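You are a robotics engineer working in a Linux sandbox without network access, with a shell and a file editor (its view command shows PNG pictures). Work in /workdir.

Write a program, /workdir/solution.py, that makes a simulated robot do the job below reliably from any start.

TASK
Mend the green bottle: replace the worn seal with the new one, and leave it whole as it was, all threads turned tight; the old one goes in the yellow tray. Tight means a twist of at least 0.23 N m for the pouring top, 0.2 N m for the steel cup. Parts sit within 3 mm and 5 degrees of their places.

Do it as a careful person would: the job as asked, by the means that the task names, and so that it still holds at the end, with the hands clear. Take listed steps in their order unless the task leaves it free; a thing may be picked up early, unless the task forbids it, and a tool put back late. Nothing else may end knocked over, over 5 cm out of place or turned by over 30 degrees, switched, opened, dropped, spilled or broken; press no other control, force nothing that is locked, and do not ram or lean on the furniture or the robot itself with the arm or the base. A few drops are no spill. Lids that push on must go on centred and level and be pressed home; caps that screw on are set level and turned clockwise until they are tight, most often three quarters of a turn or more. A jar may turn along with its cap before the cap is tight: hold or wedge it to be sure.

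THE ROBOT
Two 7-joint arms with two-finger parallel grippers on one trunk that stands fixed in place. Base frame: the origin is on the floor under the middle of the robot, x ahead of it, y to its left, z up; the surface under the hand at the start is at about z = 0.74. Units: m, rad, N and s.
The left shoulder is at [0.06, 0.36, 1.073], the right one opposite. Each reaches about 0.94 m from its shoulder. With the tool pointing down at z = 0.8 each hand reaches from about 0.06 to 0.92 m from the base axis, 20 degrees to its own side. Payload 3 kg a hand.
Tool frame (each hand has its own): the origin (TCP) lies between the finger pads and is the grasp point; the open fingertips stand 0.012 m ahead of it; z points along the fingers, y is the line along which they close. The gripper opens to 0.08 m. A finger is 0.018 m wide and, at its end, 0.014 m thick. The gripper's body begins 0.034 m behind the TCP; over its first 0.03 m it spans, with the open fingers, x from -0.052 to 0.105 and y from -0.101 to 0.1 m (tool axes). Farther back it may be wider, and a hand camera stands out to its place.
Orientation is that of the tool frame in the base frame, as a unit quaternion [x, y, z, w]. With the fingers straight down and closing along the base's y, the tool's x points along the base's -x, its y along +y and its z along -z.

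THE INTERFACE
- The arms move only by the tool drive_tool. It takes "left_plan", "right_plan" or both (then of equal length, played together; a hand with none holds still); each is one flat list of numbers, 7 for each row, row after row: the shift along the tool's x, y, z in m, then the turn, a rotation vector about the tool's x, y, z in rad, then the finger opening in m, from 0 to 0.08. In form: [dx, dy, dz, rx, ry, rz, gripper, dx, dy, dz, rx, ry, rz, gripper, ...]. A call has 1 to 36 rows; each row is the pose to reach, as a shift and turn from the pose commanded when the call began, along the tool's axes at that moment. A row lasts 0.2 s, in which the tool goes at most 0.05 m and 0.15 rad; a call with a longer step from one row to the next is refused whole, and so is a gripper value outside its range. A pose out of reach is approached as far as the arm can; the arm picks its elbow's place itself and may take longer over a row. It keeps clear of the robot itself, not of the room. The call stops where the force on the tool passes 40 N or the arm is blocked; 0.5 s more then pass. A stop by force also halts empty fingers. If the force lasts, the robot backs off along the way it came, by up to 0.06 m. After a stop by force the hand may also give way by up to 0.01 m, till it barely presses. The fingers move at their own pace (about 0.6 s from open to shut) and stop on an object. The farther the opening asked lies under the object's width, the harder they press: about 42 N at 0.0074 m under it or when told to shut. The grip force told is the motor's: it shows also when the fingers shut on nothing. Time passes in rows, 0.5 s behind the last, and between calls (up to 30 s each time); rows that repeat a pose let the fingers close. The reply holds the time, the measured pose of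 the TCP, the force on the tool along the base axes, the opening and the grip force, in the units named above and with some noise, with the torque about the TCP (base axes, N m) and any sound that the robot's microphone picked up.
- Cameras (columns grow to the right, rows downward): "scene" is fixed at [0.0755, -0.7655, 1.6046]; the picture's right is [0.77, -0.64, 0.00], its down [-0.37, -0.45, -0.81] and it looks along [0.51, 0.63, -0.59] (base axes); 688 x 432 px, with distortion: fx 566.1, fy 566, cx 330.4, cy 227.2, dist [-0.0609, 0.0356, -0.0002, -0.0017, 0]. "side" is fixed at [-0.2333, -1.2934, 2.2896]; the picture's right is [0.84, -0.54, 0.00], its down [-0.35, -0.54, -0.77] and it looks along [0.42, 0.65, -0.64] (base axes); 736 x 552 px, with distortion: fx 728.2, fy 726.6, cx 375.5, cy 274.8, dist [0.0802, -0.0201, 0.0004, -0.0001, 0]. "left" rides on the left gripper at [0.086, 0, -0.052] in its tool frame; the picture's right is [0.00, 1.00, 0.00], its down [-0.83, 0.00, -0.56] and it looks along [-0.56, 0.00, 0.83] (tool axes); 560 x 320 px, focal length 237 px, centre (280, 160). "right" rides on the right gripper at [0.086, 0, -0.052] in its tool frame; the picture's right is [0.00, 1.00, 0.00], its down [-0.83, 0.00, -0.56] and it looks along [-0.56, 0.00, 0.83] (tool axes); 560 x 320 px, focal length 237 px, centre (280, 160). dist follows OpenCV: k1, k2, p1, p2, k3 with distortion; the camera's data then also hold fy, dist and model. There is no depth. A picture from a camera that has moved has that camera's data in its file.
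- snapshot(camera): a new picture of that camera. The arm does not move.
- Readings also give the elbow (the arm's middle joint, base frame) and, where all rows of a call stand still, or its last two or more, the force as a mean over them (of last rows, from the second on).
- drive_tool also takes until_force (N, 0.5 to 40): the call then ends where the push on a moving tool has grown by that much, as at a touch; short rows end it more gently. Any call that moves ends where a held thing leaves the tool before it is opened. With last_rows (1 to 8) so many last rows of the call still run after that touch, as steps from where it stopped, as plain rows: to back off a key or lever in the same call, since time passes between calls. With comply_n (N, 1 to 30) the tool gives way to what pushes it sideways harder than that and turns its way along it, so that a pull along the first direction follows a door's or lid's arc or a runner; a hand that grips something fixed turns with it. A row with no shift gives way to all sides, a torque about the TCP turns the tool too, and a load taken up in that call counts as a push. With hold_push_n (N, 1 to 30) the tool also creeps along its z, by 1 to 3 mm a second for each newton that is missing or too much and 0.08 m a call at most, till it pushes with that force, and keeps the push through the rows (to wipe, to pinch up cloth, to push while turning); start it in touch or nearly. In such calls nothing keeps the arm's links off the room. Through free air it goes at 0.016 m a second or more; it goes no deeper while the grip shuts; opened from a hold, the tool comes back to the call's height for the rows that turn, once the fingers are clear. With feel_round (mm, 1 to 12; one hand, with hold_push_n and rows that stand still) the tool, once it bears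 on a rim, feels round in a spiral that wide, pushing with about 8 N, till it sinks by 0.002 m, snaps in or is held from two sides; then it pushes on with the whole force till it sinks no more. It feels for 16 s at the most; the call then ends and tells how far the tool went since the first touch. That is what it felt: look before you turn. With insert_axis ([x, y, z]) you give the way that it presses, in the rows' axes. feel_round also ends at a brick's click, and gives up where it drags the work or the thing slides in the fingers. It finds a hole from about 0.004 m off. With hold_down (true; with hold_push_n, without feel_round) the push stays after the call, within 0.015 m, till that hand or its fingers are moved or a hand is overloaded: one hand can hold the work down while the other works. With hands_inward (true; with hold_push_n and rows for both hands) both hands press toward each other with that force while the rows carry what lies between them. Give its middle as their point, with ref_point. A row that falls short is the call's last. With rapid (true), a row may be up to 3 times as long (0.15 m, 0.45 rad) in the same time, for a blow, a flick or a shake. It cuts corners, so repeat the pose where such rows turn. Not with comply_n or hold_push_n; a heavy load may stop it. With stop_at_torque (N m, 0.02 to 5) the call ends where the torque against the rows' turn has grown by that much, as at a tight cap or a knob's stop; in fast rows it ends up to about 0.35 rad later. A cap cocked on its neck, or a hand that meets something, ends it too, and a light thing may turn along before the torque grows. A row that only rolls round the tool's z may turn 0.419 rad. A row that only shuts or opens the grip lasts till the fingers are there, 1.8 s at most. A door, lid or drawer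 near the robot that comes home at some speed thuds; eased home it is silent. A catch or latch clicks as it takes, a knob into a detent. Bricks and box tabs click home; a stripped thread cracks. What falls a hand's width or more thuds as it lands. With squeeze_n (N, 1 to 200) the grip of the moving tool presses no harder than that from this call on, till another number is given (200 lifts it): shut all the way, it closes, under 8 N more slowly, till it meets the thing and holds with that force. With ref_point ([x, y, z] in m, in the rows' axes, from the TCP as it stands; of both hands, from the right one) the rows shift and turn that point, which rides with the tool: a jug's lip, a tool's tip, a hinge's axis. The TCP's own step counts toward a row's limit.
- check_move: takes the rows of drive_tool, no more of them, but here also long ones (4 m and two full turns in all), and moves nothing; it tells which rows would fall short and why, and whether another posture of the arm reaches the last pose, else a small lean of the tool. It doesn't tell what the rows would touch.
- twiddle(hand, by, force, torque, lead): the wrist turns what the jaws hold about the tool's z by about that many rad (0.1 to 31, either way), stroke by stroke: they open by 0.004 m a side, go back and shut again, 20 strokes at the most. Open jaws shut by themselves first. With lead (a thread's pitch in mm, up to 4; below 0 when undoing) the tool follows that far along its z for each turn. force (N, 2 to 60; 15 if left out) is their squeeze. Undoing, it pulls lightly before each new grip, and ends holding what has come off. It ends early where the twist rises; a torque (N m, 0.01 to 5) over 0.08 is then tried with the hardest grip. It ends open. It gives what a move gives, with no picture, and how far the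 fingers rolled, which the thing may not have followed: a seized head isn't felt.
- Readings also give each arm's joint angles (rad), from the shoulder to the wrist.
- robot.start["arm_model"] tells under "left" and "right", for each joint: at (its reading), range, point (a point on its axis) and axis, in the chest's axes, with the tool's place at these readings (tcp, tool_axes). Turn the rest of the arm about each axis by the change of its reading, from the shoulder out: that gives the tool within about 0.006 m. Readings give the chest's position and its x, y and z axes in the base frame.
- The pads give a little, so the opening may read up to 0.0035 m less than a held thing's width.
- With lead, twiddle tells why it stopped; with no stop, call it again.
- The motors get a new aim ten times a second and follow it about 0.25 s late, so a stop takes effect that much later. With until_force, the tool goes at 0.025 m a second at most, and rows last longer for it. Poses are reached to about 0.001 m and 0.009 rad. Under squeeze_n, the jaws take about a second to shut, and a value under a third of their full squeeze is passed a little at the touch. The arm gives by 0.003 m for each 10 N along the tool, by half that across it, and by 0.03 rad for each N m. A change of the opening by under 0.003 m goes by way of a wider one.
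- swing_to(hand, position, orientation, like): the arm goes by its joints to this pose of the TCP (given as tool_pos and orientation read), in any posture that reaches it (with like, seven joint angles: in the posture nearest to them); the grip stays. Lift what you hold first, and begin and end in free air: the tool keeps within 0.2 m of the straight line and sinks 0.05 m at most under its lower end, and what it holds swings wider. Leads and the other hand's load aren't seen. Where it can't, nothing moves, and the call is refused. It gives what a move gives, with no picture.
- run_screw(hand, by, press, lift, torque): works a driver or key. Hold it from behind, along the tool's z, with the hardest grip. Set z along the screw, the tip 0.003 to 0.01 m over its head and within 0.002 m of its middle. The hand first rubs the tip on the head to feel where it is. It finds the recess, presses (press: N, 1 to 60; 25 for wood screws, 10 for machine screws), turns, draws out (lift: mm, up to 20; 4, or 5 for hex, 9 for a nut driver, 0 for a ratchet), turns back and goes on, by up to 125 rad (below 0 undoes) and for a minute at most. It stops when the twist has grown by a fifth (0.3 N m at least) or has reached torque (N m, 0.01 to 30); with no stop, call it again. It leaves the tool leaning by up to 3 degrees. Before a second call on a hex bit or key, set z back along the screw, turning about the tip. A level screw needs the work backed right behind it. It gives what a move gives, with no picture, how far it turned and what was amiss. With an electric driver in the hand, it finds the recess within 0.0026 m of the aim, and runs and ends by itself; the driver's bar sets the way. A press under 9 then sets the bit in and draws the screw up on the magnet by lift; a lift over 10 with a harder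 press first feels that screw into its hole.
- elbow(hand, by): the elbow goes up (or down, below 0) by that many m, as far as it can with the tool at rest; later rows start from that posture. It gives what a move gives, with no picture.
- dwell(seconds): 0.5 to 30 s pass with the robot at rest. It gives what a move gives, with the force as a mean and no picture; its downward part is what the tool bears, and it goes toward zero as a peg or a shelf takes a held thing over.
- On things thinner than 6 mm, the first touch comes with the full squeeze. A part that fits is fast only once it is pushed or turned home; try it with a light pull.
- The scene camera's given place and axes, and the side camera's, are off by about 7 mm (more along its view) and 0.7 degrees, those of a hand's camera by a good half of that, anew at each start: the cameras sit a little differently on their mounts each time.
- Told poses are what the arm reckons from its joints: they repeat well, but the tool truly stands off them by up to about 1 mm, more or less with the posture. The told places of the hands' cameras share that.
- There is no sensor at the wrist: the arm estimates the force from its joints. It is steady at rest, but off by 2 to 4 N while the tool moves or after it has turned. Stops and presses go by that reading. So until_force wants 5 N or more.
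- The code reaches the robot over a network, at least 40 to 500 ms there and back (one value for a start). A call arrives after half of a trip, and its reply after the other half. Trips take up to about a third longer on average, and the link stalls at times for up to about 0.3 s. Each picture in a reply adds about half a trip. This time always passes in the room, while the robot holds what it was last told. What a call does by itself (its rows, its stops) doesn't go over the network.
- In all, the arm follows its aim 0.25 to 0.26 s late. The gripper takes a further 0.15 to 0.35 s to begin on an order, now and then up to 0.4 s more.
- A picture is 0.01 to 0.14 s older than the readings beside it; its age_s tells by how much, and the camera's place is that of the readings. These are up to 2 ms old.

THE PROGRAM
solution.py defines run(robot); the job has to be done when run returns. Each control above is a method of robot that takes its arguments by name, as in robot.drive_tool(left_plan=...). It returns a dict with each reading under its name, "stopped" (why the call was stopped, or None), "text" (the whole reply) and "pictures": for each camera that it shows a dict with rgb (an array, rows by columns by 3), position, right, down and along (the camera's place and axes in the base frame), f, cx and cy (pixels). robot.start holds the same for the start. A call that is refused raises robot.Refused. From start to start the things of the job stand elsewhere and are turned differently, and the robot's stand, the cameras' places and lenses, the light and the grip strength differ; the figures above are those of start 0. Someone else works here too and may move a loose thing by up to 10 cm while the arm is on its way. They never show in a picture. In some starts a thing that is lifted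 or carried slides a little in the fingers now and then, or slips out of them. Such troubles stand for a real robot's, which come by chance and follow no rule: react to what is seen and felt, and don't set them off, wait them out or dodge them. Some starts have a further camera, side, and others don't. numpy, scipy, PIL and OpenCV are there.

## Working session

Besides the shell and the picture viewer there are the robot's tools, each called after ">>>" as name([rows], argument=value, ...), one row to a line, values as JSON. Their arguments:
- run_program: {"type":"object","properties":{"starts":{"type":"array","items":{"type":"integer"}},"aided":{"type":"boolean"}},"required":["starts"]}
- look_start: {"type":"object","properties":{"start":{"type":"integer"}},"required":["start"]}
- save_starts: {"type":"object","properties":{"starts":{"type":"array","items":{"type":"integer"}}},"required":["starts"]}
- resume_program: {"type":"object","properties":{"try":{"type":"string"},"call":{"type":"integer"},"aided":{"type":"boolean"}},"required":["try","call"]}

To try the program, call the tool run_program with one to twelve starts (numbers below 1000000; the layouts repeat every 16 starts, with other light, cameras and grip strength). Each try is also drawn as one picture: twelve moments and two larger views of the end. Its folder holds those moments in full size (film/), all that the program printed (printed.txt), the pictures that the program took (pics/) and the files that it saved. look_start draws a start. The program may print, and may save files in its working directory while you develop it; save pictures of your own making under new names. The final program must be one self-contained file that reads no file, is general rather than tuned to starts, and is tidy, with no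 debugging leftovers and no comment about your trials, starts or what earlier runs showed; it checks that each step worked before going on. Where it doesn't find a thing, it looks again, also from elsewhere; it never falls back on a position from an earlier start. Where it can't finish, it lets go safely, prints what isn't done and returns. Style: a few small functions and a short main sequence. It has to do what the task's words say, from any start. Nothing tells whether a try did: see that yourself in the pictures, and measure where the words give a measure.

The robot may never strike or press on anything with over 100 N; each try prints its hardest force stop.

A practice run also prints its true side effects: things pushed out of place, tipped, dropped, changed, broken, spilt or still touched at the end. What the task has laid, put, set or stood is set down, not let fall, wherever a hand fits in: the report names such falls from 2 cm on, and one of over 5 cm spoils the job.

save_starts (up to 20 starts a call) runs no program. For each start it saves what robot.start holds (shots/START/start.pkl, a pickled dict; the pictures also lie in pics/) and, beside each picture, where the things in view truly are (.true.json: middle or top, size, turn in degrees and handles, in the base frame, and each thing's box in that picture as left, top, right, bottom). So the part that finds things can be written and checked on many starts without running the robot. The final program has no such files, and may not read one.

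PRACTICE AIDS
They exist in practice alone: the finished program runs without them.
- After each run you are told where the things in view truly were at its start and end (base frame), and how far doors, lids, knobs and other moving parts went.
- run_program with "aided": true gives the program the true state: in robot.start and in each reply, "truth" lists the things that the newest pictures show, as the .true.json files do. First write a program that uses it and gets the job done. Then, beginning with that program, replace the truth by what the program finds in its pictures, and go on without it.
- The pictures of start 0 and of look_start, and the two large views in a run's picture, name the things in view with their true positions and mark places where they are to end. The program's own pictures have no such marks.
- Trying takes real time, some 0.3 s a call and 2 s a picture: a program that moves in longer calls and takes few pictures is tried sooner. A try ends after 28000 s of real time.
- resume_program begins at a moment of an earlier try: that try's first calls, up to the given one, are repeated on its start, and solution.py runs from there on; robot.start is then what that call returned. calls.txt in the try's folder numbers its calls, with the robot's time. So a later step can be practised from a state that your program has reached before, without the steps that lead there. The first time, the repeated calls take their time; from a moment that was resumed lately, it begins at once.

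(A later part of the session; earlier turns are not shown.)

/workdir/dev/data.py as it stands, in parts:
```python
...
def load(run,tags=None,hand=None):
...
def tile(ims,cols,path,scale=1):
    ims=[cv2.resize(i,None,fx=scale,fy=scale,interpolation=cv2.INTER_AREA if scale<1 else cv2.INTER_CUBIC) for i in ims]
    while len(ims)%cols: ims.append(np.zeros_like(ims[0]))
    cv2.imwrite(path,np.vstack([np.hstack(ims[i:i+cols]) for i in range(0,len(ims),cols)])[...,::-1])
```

```bash
cd /workdir && cat dev/hooks.py && cat dev/data.py && cat dev/lg.sh dev/ev.sh && cat dev/e11.py && ls runs | tail -30
```

```text
# ================================================================ dev logging (not in the final program)
import json, sys, time, functools
np.set_printoptions(precision=4, suppress=True, linewidth=170)
_TR, _META, _ST = {}, [], {}
_TN = {"bottle": "vacuum bottle", "neck": "vacuum bottle"}
_HALF = {"new seal": 0.005, "worn seal": 0.005, "pouring top": 0.015, "steel cup": 0.0255, "bottle": 0.0685, "neck": 0.0685 - 0.115}
def _t(): return "%6.1f" % _ST["bench"].worker.readings["time_s"]
def _true(shape):
    t = _TR.get(_TN.get(shape.name, shape.name))
    return None if not t or not t.get("centre") else (np.array(t["centre"]) - _HALF[shape.name] * UP, t.get("tilt"), t.get("yaw"))
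def _err(shape, pose):
    t = _true(shape)
    return "" if t is None else "err %s tilt %.1f/%s" % (((pose[:3] - t[0]) * 1e3).round(1), tilt(pose), t[1])
_call = Hand.call
def call(self, control, **a):
    s = _call(self, control, **a); b = _ST["bench"]; r = self.readings
    loads = [_TN.get(h.load.name, h.load.name) for h in (b.worker, b.holder) if h.load]
    for th in r.pop("truth", None) or []:
        n, p = th["name"], th.get("centre")
        if n in _TR and p and _TR[n].get("centre") and n not in loads and np.linalg.norm(np.array(p) - _TR[n]["centre"]) > 0.005:
            print(_t(), "      ** moved", n, _TR[n]["centre"], "->", p, "tilt", th.get("tilt"))
        _TR[n] = th
    if self.load and _true(self.load) is not None:
        t = _true(self.load); here = self.aim(); rel = turn_of(here).inv().apply(t[0] - here[:3]); old = _ST.get(self.name)
        if old is None or old[2] is not self.load or np.linalg.norm(rel - old[0]) > 0.002 or abs(t[1] - old[1]) > 1:
            print(_t(), "      ++ in hand", self.load.name, (rel * 1e3).round(1), "tilt", t[1], "at", here[:3]); _ST[self.name] = rel, t[1], self.load
    extra = [l.split("; the commanded")[0].replace("the force on the tool changed by as much as was asked", "FORCE")[:200] for l in r["text"].split("\n") if l and not l.startswith(("time_s", "left", "right", "chest", "hardest press"))] if control != "snapshot" else []
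    if extra: print(_t(), "      >>", self.name, extra, "F", self.read("ft_force"), "p", self.read("tool_pos"))
    if control == "snapshot":
        f = sys._getframe(); names = []
        while f: names.append(f.f_code.co_name); f = f.f_back
        _META.append(dict(tag="/".join(n for n in names[1:12] if n not in ("shoot", "look", "w", "persist", "run", "_run"))[:60], hand=self.name, t=r["time_s"], p=list(self.read("tool_pos")), q=list(self.read("orientation")), w=float(self.read("grip_width")), truth={k: {x: v.get(x) for x in ("centre", "yaw", "tilt")} for k, v in _TR.items()}))
        json.dump(_META, open("meta.json", "w"))
    return s
Hand.call = call
def _wrap(name, show, owner=None):
    f = getattr(owner, name) if owner else globals()[name]
    def w(*a, **k):
        out = f(*a, **k); msg = show(out, *a)
        if msg: print(_t(), "   ", name, msg, flush=True)
        return out
    setattr(owner, name, w) if owner else globals().__setitem__(name, w)
_deg = lambda aim: None if aim is None else (np.degrees(aim[[3, 5]]).round(0).tolist())
_wrap("measure", lambda o, sh, *a: "%s %s like %.2f %s" % (sh.name, o[0][:3], o[1], _err(sh, o[0])))
_wrap("spot", lambda o, sh, v, *a: len(v) > 1 and "%s %s score %.2f %s" % (sh.name, o[0][:2], o[1], _err(sh, o[0])))
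_wrap("find_tray", lambda o, v: "%s true %s" % (None if o is None else o.mean(0)[:2], (_TR.get("scrap tray") or {}).get("top")))
_wrap("see_load", lambda o, h: "%s hang %.1f tilt %.1f %s" % (h.load.name, (h.aim()[2] - o[2]) * 1e3, tilt(o), _err(h.load, o)), Hand)
_wrap("grip", lambda o, h, sh, sq: (not o or sys._getframe(2).f_code.co_name != "regrip") and "%s %s %s w %.4f f %.1f" % (h.name, sh.name, o, h.read("grip_width"), h.read("grip_force")), Hand)
_wrap("best_grip", lambda o, b, h, p, pose, *a: "%s %s %s cost %.2f lean,yaw %s" % (h.name, p.name, pose[:2], o[0], _deg(o[1])))
_wrap("choose_azimuth", lambda o, b, p: "%.0f (bearing %.0f)" % (math.degrees(o), math.degrees(b.holder.bearing(p))))
_wrap("slide_bottle", lambda o, b, p: "%s" % p[:2])
def _lowered(o, h, pose, place, clear):
    t, bt = _true(h.load), _true(BOTTLE)
    return "%s off %s F %s" % (h.load.name, ((h.aim() - o)[:3] * 1e3).round(1), h.read("ft_force")) + ("" if t is None else " true %s tilt %s to bottle %s" % (t[0], t[1], ((t[0] - bt[0])[:2] * 1e3).round(1)))
_wrap("lower", _lowered)
def _state(b, cap):
    t, bt = _true(cap), _true(BOTTLE)
    return "wound %.0f Tz %.2f %.2f F %s" % (math.degrees(b.fitted[cap]), b.worker.read("wrist_torque")[2], b.holder.read("wrist_torque")[2], b.worker.read("ft_force")) + ("" if t is None else " true z %.4f yaw %s tilt %s bottle z %.4f yaw %s" % (t[0][2], t[2], t[1], bt[0][2], bt[2]))
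_wrap("screw", lambda o, b, cap, ang: ("%s %s" % (o, _state(b, cap))) if abs(ang) > 0.2 else _ST.setdefault("nips", []).append(round(b.holder.aim()[5] * 1e3)))
_wrap("nip", lambda o, b, cap: "%.2f %s %s" % (o, [round(b.holder.aim()[5] * 1e3) - v for v in _ST.pop("nips")], _state(b, cap)))
_persist = persist
def persist(bench, step, *parts):
    _ST["bench"] = bench; print(_t(), "STEP", step.__name__, [p.name for p in parts], "cpu %.0f" % time.process_time(), flush=True)
    return _persist(bench, step, *parts)
import json,os,glob,cv2,numpy as np
from scipy.spatial.transform import Rotation as Rot
np.set_printoptions(precision=4,suppress=True,linewidth=170)
def pic(path):
    d=json.load(open(path[:-4]+'.json')); d['rgb']=cv2.imread(path)[...,::-1].copy(); d['path']=path; return d
def load(run,tags=None,hand=None):
    m=json.load(open(run+'/meta.json')); fs=sorted(f for f in glob.glob(run+'/pics/*.png') if not os.path.basename(f).startswith('000'))
    assert len(m)==len(fs),(run,len(m),len(fs))
    out=[]
    for a,f in zip(m,fs):
        if (tags is None or any(a['tag'].startswith(t) for t in tags)) and hand in(None,a['hand']):
            a['pic']=pic(f); a['p']=np.array(a['p']); a['R']=Rot.from_quat(a['q']); out.append(a)
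            if not os.environ.get('TOLD'):
                k=np.radians(34.2); A=np.array([[0,1,0],[-np.cos(k),0,-np.sin(k)],[-np.sin(k),0,np.cos(k)]])@a['R'].as_matrix().T
                a['pic'].update(position=a['p']+a['R'].apply([0.0863,0,-0.0522]),right=A[0],down=A[1],along=A[2])
    return out
def start_pic(run,hand): return pic(run+'/pics/000_%s.png'%hand)
def tile(ims,cols,path,scale=1):
    ims=[cv2.resize(i,None,fx=scale,fy=scale,interpolation=cv2.INTER_AREA if scale<1 else cv2.INTER_CUBIC) for i in ims]
    while len(ims)%cols: ims.append(np.zeros_like(ims[0]))
    cv2.imwrite(path,np.vstack([np.hstack(ims[i:i+cols]) for i in range(0,len(ims),cols)])[...,::-1])
#!/bin/sh
# condensed log
grep -v "hardest press" $1/printed.txt | sed -e "s/the commanded pose.*']/']/; s/the commanded pose.*\"\]/]/; s/stopped in row/row/; s/the force on the tool changed by as much as was asked/FORCE/; s/the torque grew by the amount asked/TORQUE/; s/  */ /g" | cut -c1-190
#!/bin/sh
# unusual events
for d in "$@"; do echo "== $d"; grep -h "Trying\|leant\|left the tool\|since the first touch\|Not done\|bears\|thud\|sound\|crack\|Traceback\|Error" $d/printed.txt | sed 's/  */ /g' | cut -c1-150 | uniq; done

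def run(robot):
    bench = Bench(robot); _ST['bench']=bench
    survey(bench); hold_bottle(bench); sight_bottle(bench)
    w,h=bench.worker,bench.holder
    out=open('exp.txt','w')
    def log(tag,cap,ref):
        t,bt=_true(cap),_true(BOTTLE)
        print("%s %-8s wyaw %8.1f hyaw %7.1f Tz %5.2f %5.2f  grip %.1f %.1f q7 %.4f true %s %s tilt %s"%(_t(),tag,(w.aim()[5]-ref[0])*1e3,(h.aim()[5]-ref[1])*1e3,w.read("wrist_torque")[2],h.read("wrist_torque")[2],w.read("grip_force"),h.read("grip_force"),w.read("joint angles")[6],t[2],bt[2],bt[1]),file=out,flush=True)
    def turn(a):
        w.call("drive_tool",left_plan=[0,0,0,0,0,float(a),0.0])
    def dwell(cap,ref,n=2):
        for i in range(n): w.call("dwell",seconds=0.5); log("dwell",cap,ref)
    def series(cap):
        for sq in (14,22):
            regrip(bench,cap,bench.work_yaw(),200); ref=(w.aim()[5],h.aim()[5])
            print("loosen",cap.name,file=out)
            for i in range(8): turn(-0.04); log("-40",cap,ref)
            regrip(bench,cap,bench.work_yaw()+0.3,sq); ref=(w.aim()[5],h.aim()[5])
            print("tighten",cap.name,sq,file=out); dwell(cap,ref,1)
            for i in range(14): turn(0.04); log("+40 %d"%(40*(i+1)),cap,ref)
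            dwell(cap,ref); w.open(opening_for(cap)); log("open",cap,ref); dwell(cap,ref)
            for k in range(2):
                w.grip(cap,sq); log("grip",cap,ref); screw(bench,cap,0.15,turn=0.08); log("+150",cap,ref); dwell(cap,ref,1); w.open(opening_for(cap)); log("open",cap,ref); dwell(cap,ref,1)
    series(CUP)
    bench.fitted[CUP]=THREAD
    lay_aside(bench,CUP); sight_bottle(bench)
    series(TOP)
013_start18
013_start19
013_start20
013_start21
013_start23
013_start24
013_start26
013_start27
013_start28
013_start29
014_start0
014_start11
014_start15
014_start2
014_start4
014_start5
015_start11
015_start2
016_start33
016_start34
016_start35
016_start38
016_start39
016_start40
016_start41
016_start42
016_start43
016_start44
016_start45
016_start46
```

```bash
cd /workdir && dev/lg.sh runs/016_start40 | head -70; cat > /tmp/a.py <<'E'
import sys; sys.path.insert(0,'/workdir/dev')
from data import *
m=load('/workdir/runs/016_start40',['look_round'])
print([(a['tag'],a['hand'],a['t']) for a in m])
tile([a['pic']['rgb'] for a in m[:9]],3,'/tmp/z.png')
E
python /tmp/a.py
```

```text
 0.0 STEP survey [] cpu 1
 31.8 spot bottle [0.77 0.065] score 0.69 err [0. 1. 0.5] tilt 0.0/0
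 31.8 spot new seal [ 0.795 -0.21 ] score 0.43 err [ 7. -12. -6.] tilt 0.0/0
 31.8 find_tray [0.767 0.191] true [0.771, 0.193, 0.744]
 31.8 STEP lay_aside ['new seal'] cpu 8
 40.1 best_grip left new seal [ 0.795 -0.21 ] cost inf lean,yaw None
 40.1 best_grip right new seal [ 0.795 -0.21 ] cost 0.34 lean,yaw [0.0, 17.0]
 46.1 measure new seal [ 0.7888 -0.1971 0.746 ] like 0.78 err [ 0.8 0.9 -0. ] tilt 1.3/0
Trying again: the new seal lies 0.014 m from where it was.
 55.8 best_grip left new seal [ 0.7888 -0.1971] cost inf lean,yaw None
 55.8 best_grip right new seal [ 0.7888 -0.1971] cost 0.33 lean,yaw [0.0, 18.0]
 62.1 measure new seal [ 0.7887 -0.1972 0.7457] like 0.78 err [ 0.7 0.8 -0.3] tilt 1.4/0
 65.1 measure new seal [ 0.7884 -0.1975 0.7464] like 0.86 err [0.4 0.5 0.4] tilt 1.2/0
 70.8 grip right new seal True w 0.0510 f 27.5
 72.2 ++ in hand new seal [-0.5 -0.3 14.2] tilt 0 at [ 0.7885 -0.1978 0.8002]
 72.2 best_grip right new seal [0.44 0.23] cost 0.30 lean,yaw [-0.0, 167.0]
 77.6 ++ in hand new seal [ 0.4 0.6 20.8] tilt 0 at [0.4588 0.2107 0.9628]
 79.3 ++ in hand new seal [-0.3 -4.5 71.8] tilt 0 at [0.4395 0.2307 0.8118]
 79.3 >> right ['heard: thud', 'row 5 (right hand): the held thing left the tool'] F [ 0. -2.6 -0.9] p [0.4395 0.2307 0.8118]
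Trying again: the right hand was stopped: row 5 (right hand): the held thing left the tool; the commanded pose is now the measured one.
 94.2 spot new seal [0.44 0.23] score 0.49 err [ 0. -5. 0.] tilt 0.0/0
 94.2 find_tray None true [0.771, 0.193, 0.744]
 103.5 best_grip left new seal [0.44 0.23] cost 0.27 lean,yaw [0.0, -24.0]
 103.5 best_grip right new seal [0.44 0.23] cost 0.38 lean,yaw [0.0, 62.0]
 108.9 measure new seal [0.4411 0.2351 0.7398] like 0.72 err [ 1.1 0.1 -0.2] tilt 1.1/0
 111.4 measure new seal [0.4404 0.2358 0.7403] like 0.81 err [0.4 0.8 0.3] tilt 0.6/0
 116.5 grip left new seal True w 0.0516 f 27.3
 117.7 ++ in hand new seal [ 0.5 -0.2 13.8] tilt 1 at [0.4406 0.236 0.7938]
 117.7 best_grip left new seal [0.44 0.23] cost 0.30 lean,yaw [0.0, -99.0]
 123.2 see_load new seal hang 12.8 tilt 0.8 err [1.4 0.7 0.8] tilt 0.8/1
 127.2 >> left ['row 8 (left hand): FORCE'] F [ 0.2 -0.2 -0.1] p [0.4403 0.229 0.7535]
 127.2 lower new seal off [ 0.5 -0.2 0.7] F [ 0.2 -0.2 -0.1] true [0.44 0.229 0.74 ] tilt 1 to bottle [-330. 165.]
 131.1 measure new seal [0.4403 0.2285 0.7395] like 0.69 err [ 0.3 -0.5 -0.5] tilt 1.8/0
 131.1 STEP lay_aside ['steel cup'] cpu 13
 136.0 choose_azimuth 69 (bearing 31)
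 147.1 measure bottle [0.7726 0.0672 0.74 ] like 0.73 err [2.6 3.2 0.5] tilt 0.0/0
 150.2 measure bottle [0.7719 0.0656 0.74 ] like 0.68 err [1.9 1.6 0.5] tilt 0.0/0
 154.1 grip right bottle True w 0.0591 f 27.0
 155.5 ** moved steel cup [0.772, 0.064, 0.881] -> [0.762, 0.063, 0.881] tilt 0
 155.5 ++ in hand bottle [-59.4 0.3 4.8] tilt 0 at [0.762 0.0635 0.8001]
 155.5 slide_bottle [0.7619 0.0656]
 161.9 measure steel cup [0.7627 0.0639 0.8562] like 0.36 err [0.7 0.9 0.7] tilt 0.0/0
 170.7 screw False wound 610 Tz -0.06 -0.14 F [-4.8 -2.4 -0.6] true z 0.8565 yaw 58.0 tilt 0 bottle z 0.7405 yaw -52.0
 176.8 screw False wound 500 Tz -0.09 -0.06 F [-1.7 -0.9 -2.2] true z 0.8575 yaw 168.0 tilt 0 bottle z 0.7405 yaw -52.0
 183.5 screw False wound 390 Tz 0.04 -0.06 F [-3.3 0.3 -1.1] true z 0.8585 yaw -82.0 tilt 0 bottle z 0.7405 yaw -52.0
 190.1 screw False wound 280 Tz -0.23 -0.20 F [-4.3 1. 0.3] true z 0.8585 yaw 28.0 tilt 0 bottle z 0.7405 yaw -52.0
 197.2 screw False wound 170 Tz -0.01 -0.16 F [-3.6 -0.8 0.2] true z 0.8595 yaw 139.0 tilt 0 bottle z 0.7405 yaw -52.0
 203.5 screw False wound 59 Tz -0.18 -0.11 F [-1.8 1.7 -1.8] true z 0.8605 yaw -111.0 tilt 0 bottle z 0.7405 yaw -52.0
 209.2 screw False wound -51 Tz -0.11 -0.30 F [-1.9 -0.1 -0.3] true z 0.8615 yaw -2.0 tilt 0 bottle z 0.7405 yaw -52.0
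 212.6 ** moved steel cup [0.762, 0.064, 0.887] -> [0.762, 0.064, 0.927] tilt 0
 212.6 best_grip left steel cup [0.44 0.34] cost 0.17 lean,yaw [0.0, -53.0]
 216.2 ++ in hand steel cup [-0.1 -1.6 34.4] tilt 0 at [0.4391 0.339 0.8039]
 217.3 see_load steel cup hang 34.1 tilt 0.2 err [0.6 1.3 0.2] tilt 0.2/0
 221.4 >> left ['row 8 (left hand): FORCE'] F [ 0.9 -0.6 3.5] p [0.4408 0.3392 0.7744]
 221.4 lower steel cup off [ 0.9 -0.4 0.3] F [ 0.9 -0.6 3.5] true [0.44 0.339 0.7405] tilt 0 to bottle [-322. 276.]
 225.1 measure steel cup [0.4405 0.3395 0.7406] like 0.83 err [0.5 0.5 1.1] tilt 0.2/0
 225.1 STEP lay_aside ['pouring top'] cpu 16
 230.9 measure pouring top [0.7622 0.0635 0.8654] like 0.85 err [0.2 0.5 0.4] tilt 0.0/0
 240.1 screw False wound 610 Tz -0.08 -0.24 F [-1.2 -2.2 0.8] true z 0.8660 yaw 58.0 tilt 0 bottle z 0.7405 yaw -52.0
 246.4 screw False wound 500 Tz -0.22 -0.16 F [1.2 0. 1.1] true z 0.8670 yaw 167.0 tilt 0 bottle z 0.7405 yaw -52.0
 252.6 screw False wound 390 Tz -0.18 -0.14 F [-0.2 -0.8 0.7] true z 0.8680 yaw -83.0 tilt 0 bottle z 0.7405 yaw -53.0
 258.9 screw False wound 280 Tz -0.10 -0.09 F [ 1.4 -1.7 0.7] true z 0.8690 yaw 27.0 tilt 0 bottle z 0.7405 yaw -53.0
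 265.1 screw False wound 169 Tz -0.15 -0.07 F [-2.2 0.4 1.9] true z 0.8700 yaw 137.0 tilt 0 bottle z 0.7405 yaw -53.0
 271.4 screw False wound 59 Tz -0.24 -0.12 F [ 1. -1.3 0.2] true z 0.8700 yaw -113.0 tilt 0 bottle z 0.7405 yaw -53.0
 277.9 screw False wound -51 Tz -0.17 -0.05 F [-1.7 -0.2 -1.1] true z 0.8710 yaw -3.0 tilt 0 bottle z 0.7405 yaw -53.0
 281.3 ** moved pouring top [0.763, 0.064, 0.886] -> [0.763, 0.063, 0.926] tilt 0
 281.3 best_grip left pouring top [0.55 0.24] cost 0.32 lean,yaw [-0.0, -79.0]
 284.3 ++ in hand pouring top [-1. -0.9 20. ] tilt 0 at [0.5497 0.24 0.79 ]
 285.4 see_load pouring top hang 19.6 tilt 0.2 err [1.1 0.3 0.5] tilt 0.2/0
 289.5 >> left ['row 8 (left hand): FORCE'] F [-1.1 1.9 1.6] p [0.5497 0.241 0.7598]
[('look_round/survey/<module>/_run_code/_run_module_as_main', 'left', 7.4), ('look_round/survey/<module>/_run_code/_run_module_as_main', 'left', 10.4), ('look_round/survey/<module>/_run_code/_run_module_as_main', 'left', 13.4), ('look_round/survey/<module>/_run_code/_run_module_as_main', 'right', 22.9), ('look_round/survey/<module>/_run_code/_run_module_as_main', 'right', 25.6), ('look_round/survey/<module>/_run_code/_run_module_as_main', 'right', 28.8), ('look_round/survey/find/choose_grip/pick/take/lay_aside', 'left', 88.0), ('look_round/survey/find/choose_grip/pick/take/lay_aside', 'left', 90.2), ('look_round/survey/find/choose_grip/pick/take/lay_aside', 'left', 92.3)]
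```

```bash
cd /workdir && dev/lg.sh runs/016_start42 | head -90
```

```text
 0.0 STEP survey [] cpu 1
 29.0 spot bottle [0.59 0.065] score 0.70 err [-1. -2. 0.5] tilt 0.0/0
 29.0 spot new seal [0.735 0.015] score 0.74 err [-1. -2. 0.] tilt 0.0/0
 29.0 find_tray [0.662 0.1979] true [0.662, 0.198, 0.744]
 29.0 STEP lay_aside ['new seal'] cpu 8
 37.3 best_grip left new seal [0.735 0.015] cost 0.91 lean,yaw [0.0, -62.0]
 37.3 best_grip right new seal [0.735 0.015] cost 1.17 lean,yaw [-10.0, -41.0]
 44.8 measure new seal [0.736 0.0156 0.7391] like 0.87 err [ 0. -1.4 -0.9] tilt 2.8/0
 47.1 measure new seal [0.7359 0.0164 0.74 ] like 0.91 err [-0.1 -0.6 -0. ] tilt 1.0/0
 52.0 grip left new seal True w 0.0513 f 22.9
 53.2 ++ in hand new seal [ 0.7 0.7 13. ] tilt 0 at [0.7357 0.016 0.793 ]
 53.2 best_grip left new seal [0.44 0.23] cost 0.12 lean,yaw [-0.0, -69.0]
 58.5 see_load new seal hang 13.7 tilt 0.9 err [-0.5 0.1 -0.6] tilt 0.9/0
 62.8 >> left ['row 8 (left hand): FORCE'] F [0.7 0.8 0.4] p [0.44 0.2297 0.7534]
 62.8 lower new seal off [-0.3 0. -0.3] F [0.7 0.8 0.4] true [0.44 0.23 0.74] tilt 0 to bottle [-151. 163.]
 66.7 measure new seal [0.4403 0.2291 0.7392] like 0.86 err [ 0.3 -0.9 -0.8] tilt 2.0/0
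 66.7 STEP lay_aside ['steel cup'] cpu 11
 70.7 choose_azimuth 77 (bearing 39)
 80.5 measure bottle [0.5899 0.0694 0.74 ] like 0.76 err [-1.1 2.4 0.5] tilt 0.0/0
 83.6 measure bottle [0.5924 0.0679 0.74 ] like 0.67 err [1.4 0.9 0.5] tilt 0.0/0
 87.2 grip right bottle True w 0.0594 f 40.6
 87.2 slide_bottle [0.5924 0.0679]
 93.3 measure steel cup [0.5915 0.0668 0.8553] like 0.38 err [-0.5 -0.2 -0.2] tilt 0.0/0
 102.0 screw False wound 610 Tz -0.07 -0.04 F [-1.3 -0.7 -1.1] true z 0.8565 yaw -12.0 tilt 0 bottle z 0.7405 yaw -123.0
 108.2 screw False wound 500 Tz -0.10 -0.12 F [-0.2 0. -0.3] true z 0.8575 yaw 98.0 tilt 0 bottle z 0.7405 yaw -123.0
 114.4 screw False wound 389 Tz -0.09 0.04 F [ 1.3 -1.8 -0.4] true z 0.8585 yaw -152.0 tilt 0 bottle z 0.7405 yaw -123.0
 121.1 screw False wound 279 Tz 0.04 0.05 F [ 0.2 1.4 -0.5] true z 0.8585 yaw -42.0 tilt 0 bottle z 0.7405 yaw -123.0
 127.2 screw False wound 169 Tz -0.11 -0.09 F [ 0.9 -0.2 -0.1] true z 0.8595 yaw 68.0 tilt 0 bottle z 0.7405 yaw -123.0
 133.4 screw False wound 59 Tz -0.09 0.14 F [ 0.5 -0.9 -0.7] true z 0.8605 yaw 178.0 tilt 0 bottle z 0.7405 yaw -123.0
 139.8 screw False wound -51 Tz -0.12 0.13 F [0.9 0. 0.5] true z 0.8615 yaw -72.0 tilt 0 bottle z 0.7405 yaw -123.0
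 143.1 >> left ['row 14 (left hand): the held thing left the tool'] F [-1.2 -0.5 -2.8] p [0.5914 0.0665 0.932 ]
 153.0 ** moved steel cup [0.592, 0.067, 0.887] -> [0.587, 0.074, 0.889] tilt 5
 153.0 screw False wound -160 Tz -1.05 1.03 F [ 6.8 -2.5 -2.3] true z 0.8635 yaw -54.0 tilt 5 bottle z 0.7425 yaw -106.0
 156.4 ** moved steel cup [0.587, 0.074, 0.889] -> [0.584, 0.075, 0.927] tilt 7
 156.4 best_grip left steel cup [0.44 0.34] cost 0.17 lean,yaw [0.0, -53.0]
 159.5 ++ in hand steel cup [11.2 0.9 34.4] tilt 7 at [0.4401 0.3407 0.8039]
 160.6 see_load steel cup hang 34.2 tilt 6.9 err [ 0.6 -2.8 -0.7] tilt 6.9/7
 164.6 ++ in hand steel cup [11.1 0.3 33.5] tilt 4 at [0.4455 0.3341 0.776 ]
 164.6 >> left ['row 8 (left hand): FORCE'] F [1.8 0.2 1.3] p [0.4455 0.3341 0.776 ]
 164.6 lower steel cup off [-0.2 -0.2 1.8] F [1.8 0.2 1.3] true [0.439 0.343 0.7425] tilt 4 to bottle [-152. 278.]
 168.2 measure steel cup [0.4404 0.3437 0.739 ] like 0.95 err [ 1.4 -1.3 -0.5] tilt 1.9/0
 168.2 STEP lay_aside ['pouring top'] cpu 13
 174.2 measure pouring top [0.5912 0.0733 0.8696] like 0.84 err [-0.8 3.3 2.6] tilt 0.0/4
 184.0 screw False wound 610 Tz -0.27 0.08 F [-1.8 -4.4 2.2] true z 0.8670 yaw 2.0 tilt 4 bottle z 0.7415 yaw -108.0
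 190.8 screw False wound 499 Tz -0.18 0.03 F [-2.7 -4.1 2.2] true z 0.8680 yaw 112.0 tilt 4 bottle z 0.7415 yaw -109.0
 197.5 screw False wound 390 Tz -0.36 0.08 F [-4.6 -3.6 2.4] true z 0.8690 yaw -139.0 tilt 4 bottle z 0.7415 yaw -109.0
 204.1 screw False wound 279 Tz -0.23 0.05 F [-7. -3.8 4.6] true z 0.8700 yaw -29.0 tilt 4 bottle z 0.7415 yaw -109.0
 211.3 screw False wound 170 Tz -0.26 0.11 F [-7.1 -4.1 3.9] true z 0.8710 yaw 79.0 tilt 4 bottle z 0.7415 yaw -109.0
 218.5 ** moved pouring top [0.591, 0.073, 0.886] -> [0.595, 0.07, 0.887] tilt 4
 218.5 screw False wound 60 Tz -0.03 0.08 F [-7.8 -4. 5.2] true z 0.8720 yaw -171.0 tilt 4 bottle z 0.7415 yaw -109.0
 224.7 screw False wound -50 Tz -0.18 0.03 F [-2. -2.3 3.4] true z 0.8750 yaw -59.0 tilt 5 bottle z 0.7415 yaw -109.0
 228.1 ** moved pouring top [0.592, 0.072, 0.89] -> [0.592, 0.073, 0.918] tilt 9
 228.1 best_grip left pouring top [0.54 0.29] cost 0.38 lean,yaw [-0.0, -73.0]
 230.7 ++ in hand pouring top [ 0.3 0.2 28.2] tilt 10 at [0.5391 0.2896 0.7892]
 231.8 see_load pouring top hang 28.4 tilt 10.0 err [-0.6 -2.5 -0.4] tilt 10.0/10
 235.2 >> left ['row 6 (left hand): FORCE'] F [-0.2 -0.5 0.2] p [0.5405 0.2926 0.7722]
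 235.2 lower pouring top off [ 0. -0.5 3.8] F [-0.2 -0.5 0.2] true [0.541 0.293 0.744] tilt 9 to bottle [-50. 228.]
 236.4 ** moved pouring top [0.541, 0.293, 0.759] -> [0.54, 0.298, 0.755] tilt 0
 238.8 measure pouring top [0.5396 0.2973 0.7401] like 0.91 err [-0.4 -0.7 0.1] tilt 1.2/0
 238.8 STEP discard ['worn seal'] cpu 14
 244.8 measure neck [0.5913 0.069 0.855 ] like 1.00 err [ 0.3 4. -1.5] tilt 0.0/5
 254.2 ** moved worn seal [0.592, 0.069, 0.862] -> [0.591, 0.069, 0.9] tilt 4
 254.2 best_grip left worn seal [0.662 0.1979] cost 0.89 lean,yaw [0.0, -50.0]
 257.4 ++ in hand worn seal [-0.6 0.7 13.2] tilt 4 at [0.663 0.198 0.9602]
 258.5 find_tray [0.661 0.198] true [0.662, 0.198, 0.744]
 258.5 best_grip left worn seal [0.661 0.198] cost 0.87 lean,yaw [0.0, -50.0]
 262.6 see_load worn seal hang 12.9 tilt 4.9 err [ 0.2 0.1 -0.2] tilt 4.9/4
 266.8 ++ in hand worn seal [-0.3 1.3 13.2] tilt 1 at [0.6609 0.1974 0.7572]
 266.8 >> left ['row 8 (left hand): FORCE'] F [ 0.5 -1.1 0.7] p [0.6609 0.1974 0.7572]
 266.8 lower worn seal off [ 0.1 -0.8 0.3] F [ 0.5 -1.1 0.7] true [0.662 0.198 0.744] tilt 1 to bottle [ 71. 133.]
 270.4 measure worn seal [0.6606 0.1972 0.7429] like 0.90 err [-0.4 -0.8 -1.1] tilt 1.5/0
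 270.4 STEP put_on ['new seal'] cpu 16
 276.1 measure neck [0.5917 0.0689 0.855 ] like 1.00 err [ 0.7 3.9 -1.5] tilt 0.0/4
 276.1 best_grip left new seal [0.4403 0.2291] cost 0.56 lean,yaw [0.0, -54.0]
 281.6 measure new seal [0.4405 0.229 0.7395] like 0.85 err [ 0.5 -1. -0.5] tilt 2.4/0
 284.1 measure new seal [0.44 0.2294 0.7399] like 0.90 err [ 0. -0.6 -0.1] tilt 1.1/0
 288.8 grip left new seal True w 0.0510 f 23.8
 290.0 ++ in hand new seal [-0.5 0.7 13.3] tilt 0 at [0.4402 0.2299 0.7943]
 294.2 see_load new seal hang 13.3 tilt 1.2 err [-0.5 0.6 0.5] tilt 1.2/1
 297.7 >> left ['row 7 (left hand): FORCE'] F [-0.3 0.6 0.5] p [0.5921 0.0687 0.8886]
 297.7 lower new seal off [ 0.5 0. 20.3] F [-0.3 0.6 0.5] true [0.592 0.069 0.875] tilt 1 to bottle [1. 4.]
 315.9 ++ in hand new seal [ 0.2 0.5 12.6] tilt 4 at [0.5924 0.069 0.8696]
 315.9 >> left ['the left tool went since the first touch: [-0.0002, 0.0016, -0.0013]'] F [-0.8 -1. 6.8] p [0.5924 0.069 0.8696]
 320.2 measure neck [0.592 0.0679 0.855 ] like 1.00 err [ 1. 2.9 -1.5] tilt 0.0/4
 320.2 STEP put_on ['pouring top'] cpu 17
 323.7 measure neck [0.5918 0.0677 0.855 ] like 1.00 err [ 0.8 2.7 -1.5] tilt 0.0/4
 323.7 best_grip left pouring top [0.5396 0.2973] cost 0.46 lean,yaw [0.0, -72.0]
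 328.8 measure pouring top [0.5401 0.2974 0.7399] like 0.95 err [ 0.1 -0.6 -0.1] tilt 1.0/0
 332.0 measure pouring top [0.5401 0.2975 0.7393] like 0.96 err [ 0.1 -0.5 -0.7] tilt 0.6/0
 336.9 grip left pouring top True w 0.0505 f 24.3
```

View /tmp/z.png

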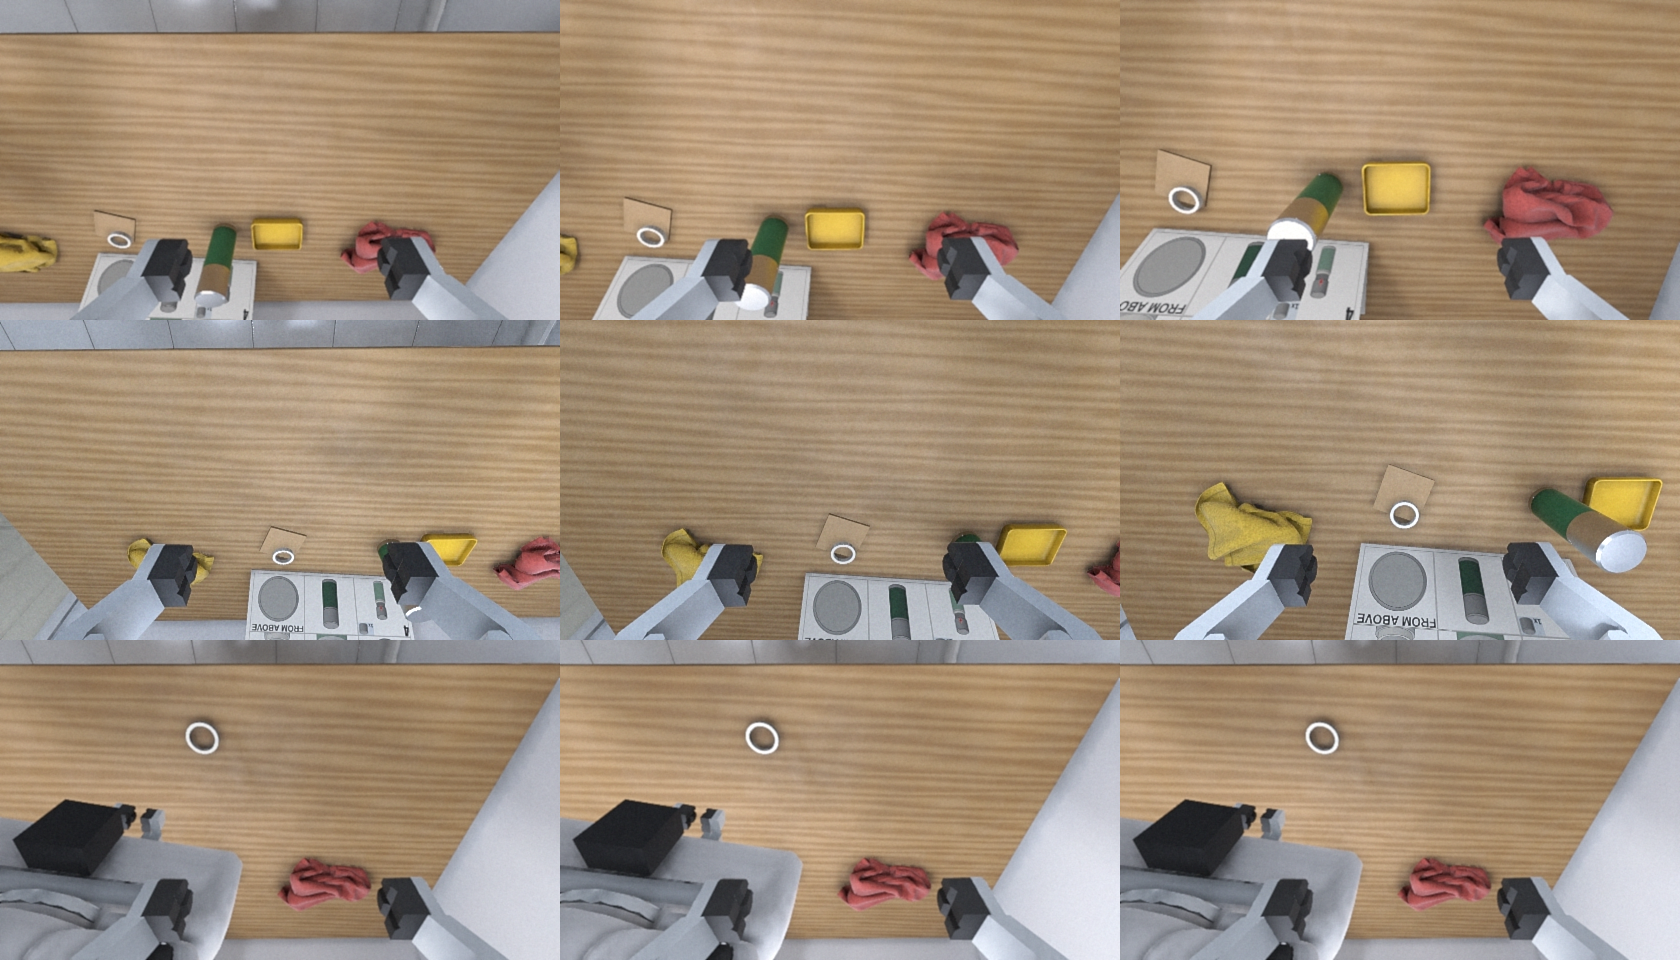

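```bash
cd /workdir && for d in runs/014_* runs/015_* runs/016_*; do if grep -q "left the tool\|left the fingers" $d/printed.txt; then echo "== $d"; dev/lg.sh $d | grep -B7 -A4 "left the tool'\|left the fingers" | cut -c1-170; fi; done; ls runs | sed 's/_start.*//' | uniq -c | tr '\n' ' '; grep -l "left the tool" runs/*/printed.txt
```

```text
== runs/014_start0
== runs/016_start39
 613.3 measure steel cup [0.4401 0.2199 0.7397] like 0.96 err [ 0.1 -0.1 0.2] tilt 0.1/0
 619.6 measure pouring top [0.741 0.052 0.8655] like 0.97 err [0. 0. 0.5] tilt 0.0/0
 619.6 best_grip left steel cup [0.4401 0.2199] cost 0.19 lean,yaw [0.0, -70.0]
 626.2 measure steel cup [0.4402 0.2197 0.74 ] like 0.96 err [ 0.2 -0.3 0.5] tilt 0.2/0
 629.2 measure steel cup [0.4399 0.2199 0.7399] like 0.99 err [-0.1 -0.1 0.4] tilt 0.2/0
 634.8 grip left steel cup True w 0.0592 f 24.0
 637.0 ++ in hand steel cup [-0.4 0.5 74.6] tilt 0 at [0.4396 0.2199 0.8141]
 637.0 >> left ['row 3 (left hand): the held thing left the tool'] F [ 1.4 0.5 -0.7] p [0.4396 0.2199 0.8141]
Trying again: the left hand was stopped: row 3 (left hand): the held thing left the tool; the commanded pose is now the measured one.
 658.7 spot steel cup [0.44 0.22] score 0.76 err [0. 0. 0.5] tilt 0.0/0
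 658.7 find_tray [0.663 0.2134] true [0.663, 0.212, 0.744]
 667.3 measure pouring top [0.7408 0.0517 0.8654] like 0.97 err [-0.2 -0.3 0.4] tilt 0.0/0
== runs/016_start40
 62.1 measure new seal [ 0.7887 -0.1972 0.7457] like 0.78 err [ 0.7 0.8 -0.3] tilt 1.4/0
 65.1 measure new seal [ 0.7884 -0.1975 0.7464] like 0.86 err [0.4 0.5 0.4] tilt 1.2/0
 70.8 grip right new seal True w 0.0510 f 27.5
 72.2 ++ in hand new seal [-0.5 -0.3 14.2] tilt 0 at [ 0.7885 -0.1978 0.8002]
 72.2 best_grip right new seal [0.44 0.23] cost 0.30 lean,yaw [-0.0, 167.0]
 77.6 ++ in hand new seal [ 0.4 0.6 20.8] tilt 0 at [0.4588 0.2107 0.9628]
 79.3 ++ in hand new seal [-0.3 -4.5 71.8] tilt 0 at [0.4395 0.2307 0.8118]
 79.3 >> right ['heard: thud', 'row 5 (right hand): the held thing left the tool'] F [ 0. -2.6 -0.9] p [0.4395 0.2307 0.8118]
Trying again: the right hand was stopped: row 5 (right hand): the held thing left the tool; the commanded pose is now the measured one.
 94.2 spot new seal [0.44 0.23] score 0.49 err [ 0. -5. 0.] tilt 0.0/0
 94.2 find_tray None true [0.771, 0.193, 0.744]
 103.5 best_grip left new seal [0.44 0.23] cost 0.27 lean,yaw [0.0, -24.0]
== runs/016_start42
 102.0 screw False wound 610 Tz -0.07 -0.04 F [-1.3 -0.7 -1.1] true z 0.8565 yaw -12.0 tilt 0 bottle z 0.7405 yaw -123.0
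 108.2 screw False wound 500 Tz -0.10 -0.12 F [-0.2 0. -0.3] true z 0.8575 yaw 98.0 tilt 0 bottle z 0.7405 yaw -123.0
 114.4 screw False wound 389 Tz -0.09 0.04 F [ 1.3 -1.8 -0.4] true z 0.8585 yaw -152.0 tilt 0 bottle z 0.7405 yaw -123.0
 121.1 screw False wound 279 Tz 0.04 0.05 F [ 0.2 1.4 -0.5] true z 0.8585 yaw -42.0 tilt 0 bottle z 0.7405 yaw -123.0
 127.2 screw False wound 169 Tz -0.11 -0.09 F [ 0.9 -0.2 -0.1] true z 0.8595 yaw 68.0 tilt 0 bottle z 0.7405 yaw -123.0
 133.4 screw False wound 59 Tz -0.09 0.14 F [ 0.5 -0.9 -0.7] true z 0.8605 yaw 178.0 tilt 0 bottle z 0.7405 yaw -123.0
 139.8 screw False wound -51 Tz -0.12 0.13 F [0.9 0. 0.5] true z 0.8615 yaw -72.0 tilt 0 bottle z 0.7405 yaw -123.0
 143.1 >> left ['row 14 (left hand): the held thing left the tool'] F [-1.2 -0.5 -2.8] p [0.5914 0.0665 0.932 ]
 153.0 ** moved steel cup [0.592, 0.067, 0.887] -> [0.587, 0.074, 0.889] tilt 5
 153.0 screw False wound -160 Tz -1.05 1.03 F [ 6.8 -2.5 -2.3] true z 0.8635 yaw -54.0 tilt 5 bottle z 0.7425 yaw -106.0
 156.4 ** moved steel cup [0.587, 0.074, 0.889] -> [0.584, 0.075, 0.927] tilt 7
 156.4 best_grip left steel cup [0.44 0.34] cost 0.17 lean,yaw [0.0, -53.0]
      1 002       1 003       1 004       1 005       1 006       1 007       1 008       1 009       1 010       2 011       6 012      12 013       6 014       2 015      12 016 runs/010_start5/printed.txt
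runs/012_start0/printed.txt
runs/012_start15/printed.txt
runs/014_start0/printed.txt
runs/016_start39/printed.txt
runs/016_start40/printed.txt
runs/016_start42/printed.txt
```

```bash
cd /workdir && for d in runs/010_start5 runs/012_start0 runs/012_start15 runs/014_start0; do echo "== $d"; dev/lg.sh $d | grep -B6 -A5 "left the tool" | cut -c1-170; done; ls runs/016_start40; cat runs/016_start40/calls.txt | sed -n 28,48p | cut -c1-200
```

```text
== runs/010_start5
 pouring top [0.647, -0.041, 0.892] 38.0 3
 pouring top [0.647, -0.041, 0.936] 38.0 3
 pouring top [0.4, 0.244, 0.767] 18.0 3
put left t 205.1 p [0.3999, 0.2392, 0.7655] F [0.7, 1.0, 0.5] T [-0.08, 0.24, 0.14] w 0.051 27.5 
 pouring top [0.4, 0.244, 0.762] 18.0 3
 pouring top [0.402, 0.248, 0.755] 18.0 0
 >> ['row 3 (left hand): the held thing left the tool; ']
 >> ['row 4 (left hand): the held thing left the tool; ']
 left t 224.2 p [0.6715, 0.1625, 0.7586] F [1.2, 0.5, -0.5] T [0.08, 0.32, 0.12] w 0.0 21.0 
 worn seal [0.654, -0.03, 0.863] -55.0 14
pick new seal left t 238.9 p [0.3984, 0.1208, 0.7544] F [0.7, 2.1, 0.6] T [-0.17, 0.18, 0.15] w 0.0511 13.4 
 new seal [0.399, 0.12, 0.746] 12.0 0
 new seal [0.646, -0.046, 0.892] -13.0 0
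== runs/012_start0
pick new seal right t 18.2 p [ 0.6947 -0.1202 0.7591] F [-0.6 1.1 1. ] T [-0.07 0. 0.33] w 0.0512 11.5
 ++ in hand new seal [ 0.0005 -0.0002 0.0083] tilt 11 t 19.7 z 0.7883 w 0.0512
 ++ in hand new seal [0.0005 0.0001 0.017 ] tilt 2 t 24.5 z 0.765 w 0.0507
 >> 25.9 ['row 3 (right hand): the held thing left the tool; ']
 ++ in hand new seal [ 0.0011 -0.001 0.0177] tilt 0 t 25.9 z 0.7627 w 0.0419
touch right t 25.9 p [0.4202 0.284 0.7627] F [-0.8 -0.4 1.3] T [ 0.09 -0.17 -0.02] w 0.0419 0.0
 new seal [0.419, 0.283, 0.745] -11.0 0
 new seal [0.419, 0.283, 0.745] -11.0 0
hold right t 45.4 p [0.5977 0.1305 0.7999] F [-0.4 -5.5 0.3] T [-0.02 -0.34 -0.12] w 0.059 41.8
== runs/012_start15
 >> 155.1 ['stops so far: 1, the hardest at 40 N']
at worn left t 155.1 p [ 0.7179 -0.0182 0.885 ] F [5.5 4.2 8.2] T [ 0.21 0.47 -0.08] w 0.0657 0.0
 >> 156.5 ['stops so far: 1, the hardest at 40 N']
grip worn left t 156.5 p [ 0.7185 -0.0189 0.8845] F [5.9 3.4 7.3] T [ 0.21 0.28 -0.16] w 0.0585 14.4
 ** moved vacuum bottle [0.721, -0.013, 0.828] -> [0.723, -0.01, 0.833] tilt 14 t 158.4 hands [0.7162, -0.0208, 0.8928] [0.7241, -0.0089, 0.8179]
 ** moved pouring top [0.713, -0.03, 0.902] -> [0.714, -0.026, 0.907] tilt 14 t 158.4 hands [0.7162, -0.0208, 0.8928] [0.7241, -0.0089, 0.8179]
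 >> 158.4 ['stops so far: 1, the hardest at 40 N', 'row 3 (left hand): the held thing left the tool; ']
 ++ in hand worn seal [-0.0003 -0.0001 0.0098] tilt 14 t 158.4 z 0.8928 w 0.0513
lift worn left t 158.4 p [ 0.7162 -0.0208 0.8928] F [ 1.6 0.3 -0.7] T [0. 0.02 0. ] w 0.0513 14.4
 >> 160.1 ['stops so far: 1, the hardest at 40 N']
 worn seal [0.717, -0.022, 0.883] -34.0 14
 >> 161.5 ['stops so far: 1, the hardest at 40 N']
== runs/014_start0
 295.2 best_grip left new seal [0.4401 0.2993] cost 0.46 lean,yaw [0.0, -44.0]
 301.4 measure new seal [0.4405 0.2997 0.7393] like 0.81 err [ 0.5 -0.3 -0.7] tilt 2.4/0
 303.9 measure new seal [0.4398 0.3002 0.7404] like 0.88 err [-0.2 0.2 0.4] tilt 0.4/0
 309.0 grip left new seal True w 0.0510 f 25.2
 310.3 ++ in hand new seal [ 0. -0.1 14.1] tilt 0 at [0.4401 0.3001 0.7941]
 313.0 ++ in hand new seal [-11.6 52.1 218.6] tilt 180 at [0.5377 0.1973 0.9591]
 313.0 >> left ['heard: thud', 'row 11 (left hand): the held thing left the tool; '] F [ 0. -3.3 -1.1] p [0.5377 0.1973 0.9591]
Trying again: the left hand was stopped: row 11 (left hand): the held thing left the tool; the commanded pose is now the measured one.
 330.6 spot new seal [0.59 0.2 ] score 0.71 err [1. 1. 0.] tilt 0.0/180
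 330.6 find_tray [0.7209 0.2851] true [0.725, 0.284, 0.744]
 338.4 measure neck [0.6011 0.132 0.855 ] like 1.00 err [ 1.1 -0. -0.5] tilt 0.0/0
 338.4 best_grip left new seal [0.59 0.2 ] cost 2.00 lean,yaw [24.0, -112.0]
 344.2 measure new seal [0.5894 0.1995 0.74 ] like 0.78 err [ 0.4 0.5 -0. ] tilt 0.4/180
calls.txt
film
film.png
meta.json
pics
printed.txt
solution.py
28 46.1 s dwell
29 46.2 s snapshot
30 47.5 s drive_tool
31 48.2 s drive_tool
32 49.4 s drive_tool
33 51.4 s drive_tool
34 54.6 s drive_tool
35 55.8 s drive_tool
36 57.3 s drive_tool
37 61.0 s drive_tool
38 62.1 s dwell
39 62.2 s snapshot
40 64.0 s drive_tool
41 65.1 s dwell
42 65.2 s snapshot
43 69.1 s drive_tool
44 70.8 s drive_tool
45 72.2 s drive_tool
46 77.6 s drive_tool
47 79.3 s drive_tool
48 80.1 s drive_tool
```

```bash
cd /workdir && for d in runs/014_* runs/016_*; do echo "== $d"; dev/lg.sh $d | awk '/grip (left|right) /{last=""} /\+\+ in hand/{ if ($0 !~ /bottle/) {key=$5 $6; if (key==lastkey && $1-lt<14) print prev "\n   -> " $0; prev=$0; lastkey=key; lt=$1}}' | cut -c1-130; done | head -120
```

```text
== runs/014_start0
 310.3 ++ in hand new seal [ 0. -0.1 14.1] tilt 0 at [0.4401 0.3001 0.7941]
   ->  313.0 ++ in hand new seal [-11.6 52.1 218.6] tilt 180 at [0.5377 0.1973 0.9591]
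 353.0 ++ in hand new seal [ 6.3 -0.2 14.3] tilt 180 at [0.5952 0.213 0.7926]
   ->  362.6 ++ in hand new seal [ 8.1 0.4 17.4] tilt 180 at [0.4455 0.297 0.9592]
== runs/014_start11
== runs/014_start15
== runs/014_start2
== runs/014_start4
 414.9 ++ in hand steel cup [-1.6 0. 34.8] tilt 0 at [0.5495 0.1204 0.8143]
   ->  426.6 ++ in hand steel cup [-1.2 -0.6 34.2] tilt 2 at [ 0.5662 -0.0794 0.8967]
== runs/014_start5
== runs/016_start33
== runs/016_start34
== runs/016_start35
== runs/016_start38
== runs/016_start39
== runs/016_start40
 72.2 ++ in hand new seal [-0.5 -0.3 14.2] tilt 0 at [ 0.7885 -0.1978 0.8002]
   ->  77.6 ++ in hand new seal [ 0.4 0.6 20.8] tilt 0 at [0.4588 0.2107 0.9628]
 77.6 ++ in hand new seal [ 0.4 0.6 20.8] tilt 0 at [0.4588 0.2107 0.9628]
   ->  79.3 ++ in hand new seal [-0.3 -4.5 71.8] tilt 0 at [0.4395 0.2307 0.8118]
 346.0 ++ in hand new seal [-0.9 -1.1 13.8] tilt 0 at [0.44 0.2294 0.7938]
   ->  349.8 ++ in hand new seal [-1.2 0.2 17.4] tilt 1 at [0.7622 0.0622 0.9094]
== runs/016_start41
== runs/016_start42
 159.5 ++ in hand steel cup [11.2 0.9 34.4] tilt 7 at [0.4401 0.3407 0.8039]
   ->  164.6 ++ in hand steel cup [11.1 0.3 33.5] tilt 4 at [0.4455 0.3341 0.776 ]
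 257.4 ++ in hand worn seal [-0.6 0.7 13.2] tilt 4 at [0.663 0.198 0.9602]
   ->  266.8 ++ in hand worn seal [-0.3 1.3 13.2] tilt 1 at [0.6609 0.1974 0.7572]
== runs/016_start43
== runs/016_start44
== runs/016_start45
 319.0 ++ in hand worn seal [ 0. -0.1 13.3] tilt 0 at [0.6261 0.1381 0.9593]
   ->  324.4 ++ in hand worn seal [ 0.2 -0. 19.3] tilt 0 at [0.6251 0.1379 0.7883]
 525.7 ++ in hand steel cup [ 0.4 0.1 34.9] tilt 0 at [0.4283 0.2898 0.8144]
   ->  529.5 ++ in hand steel cup [ 0.7 -0.3 45.9] tilt 0 at [0.7085 0.0097 0.9474]
== runs/016_start46
```

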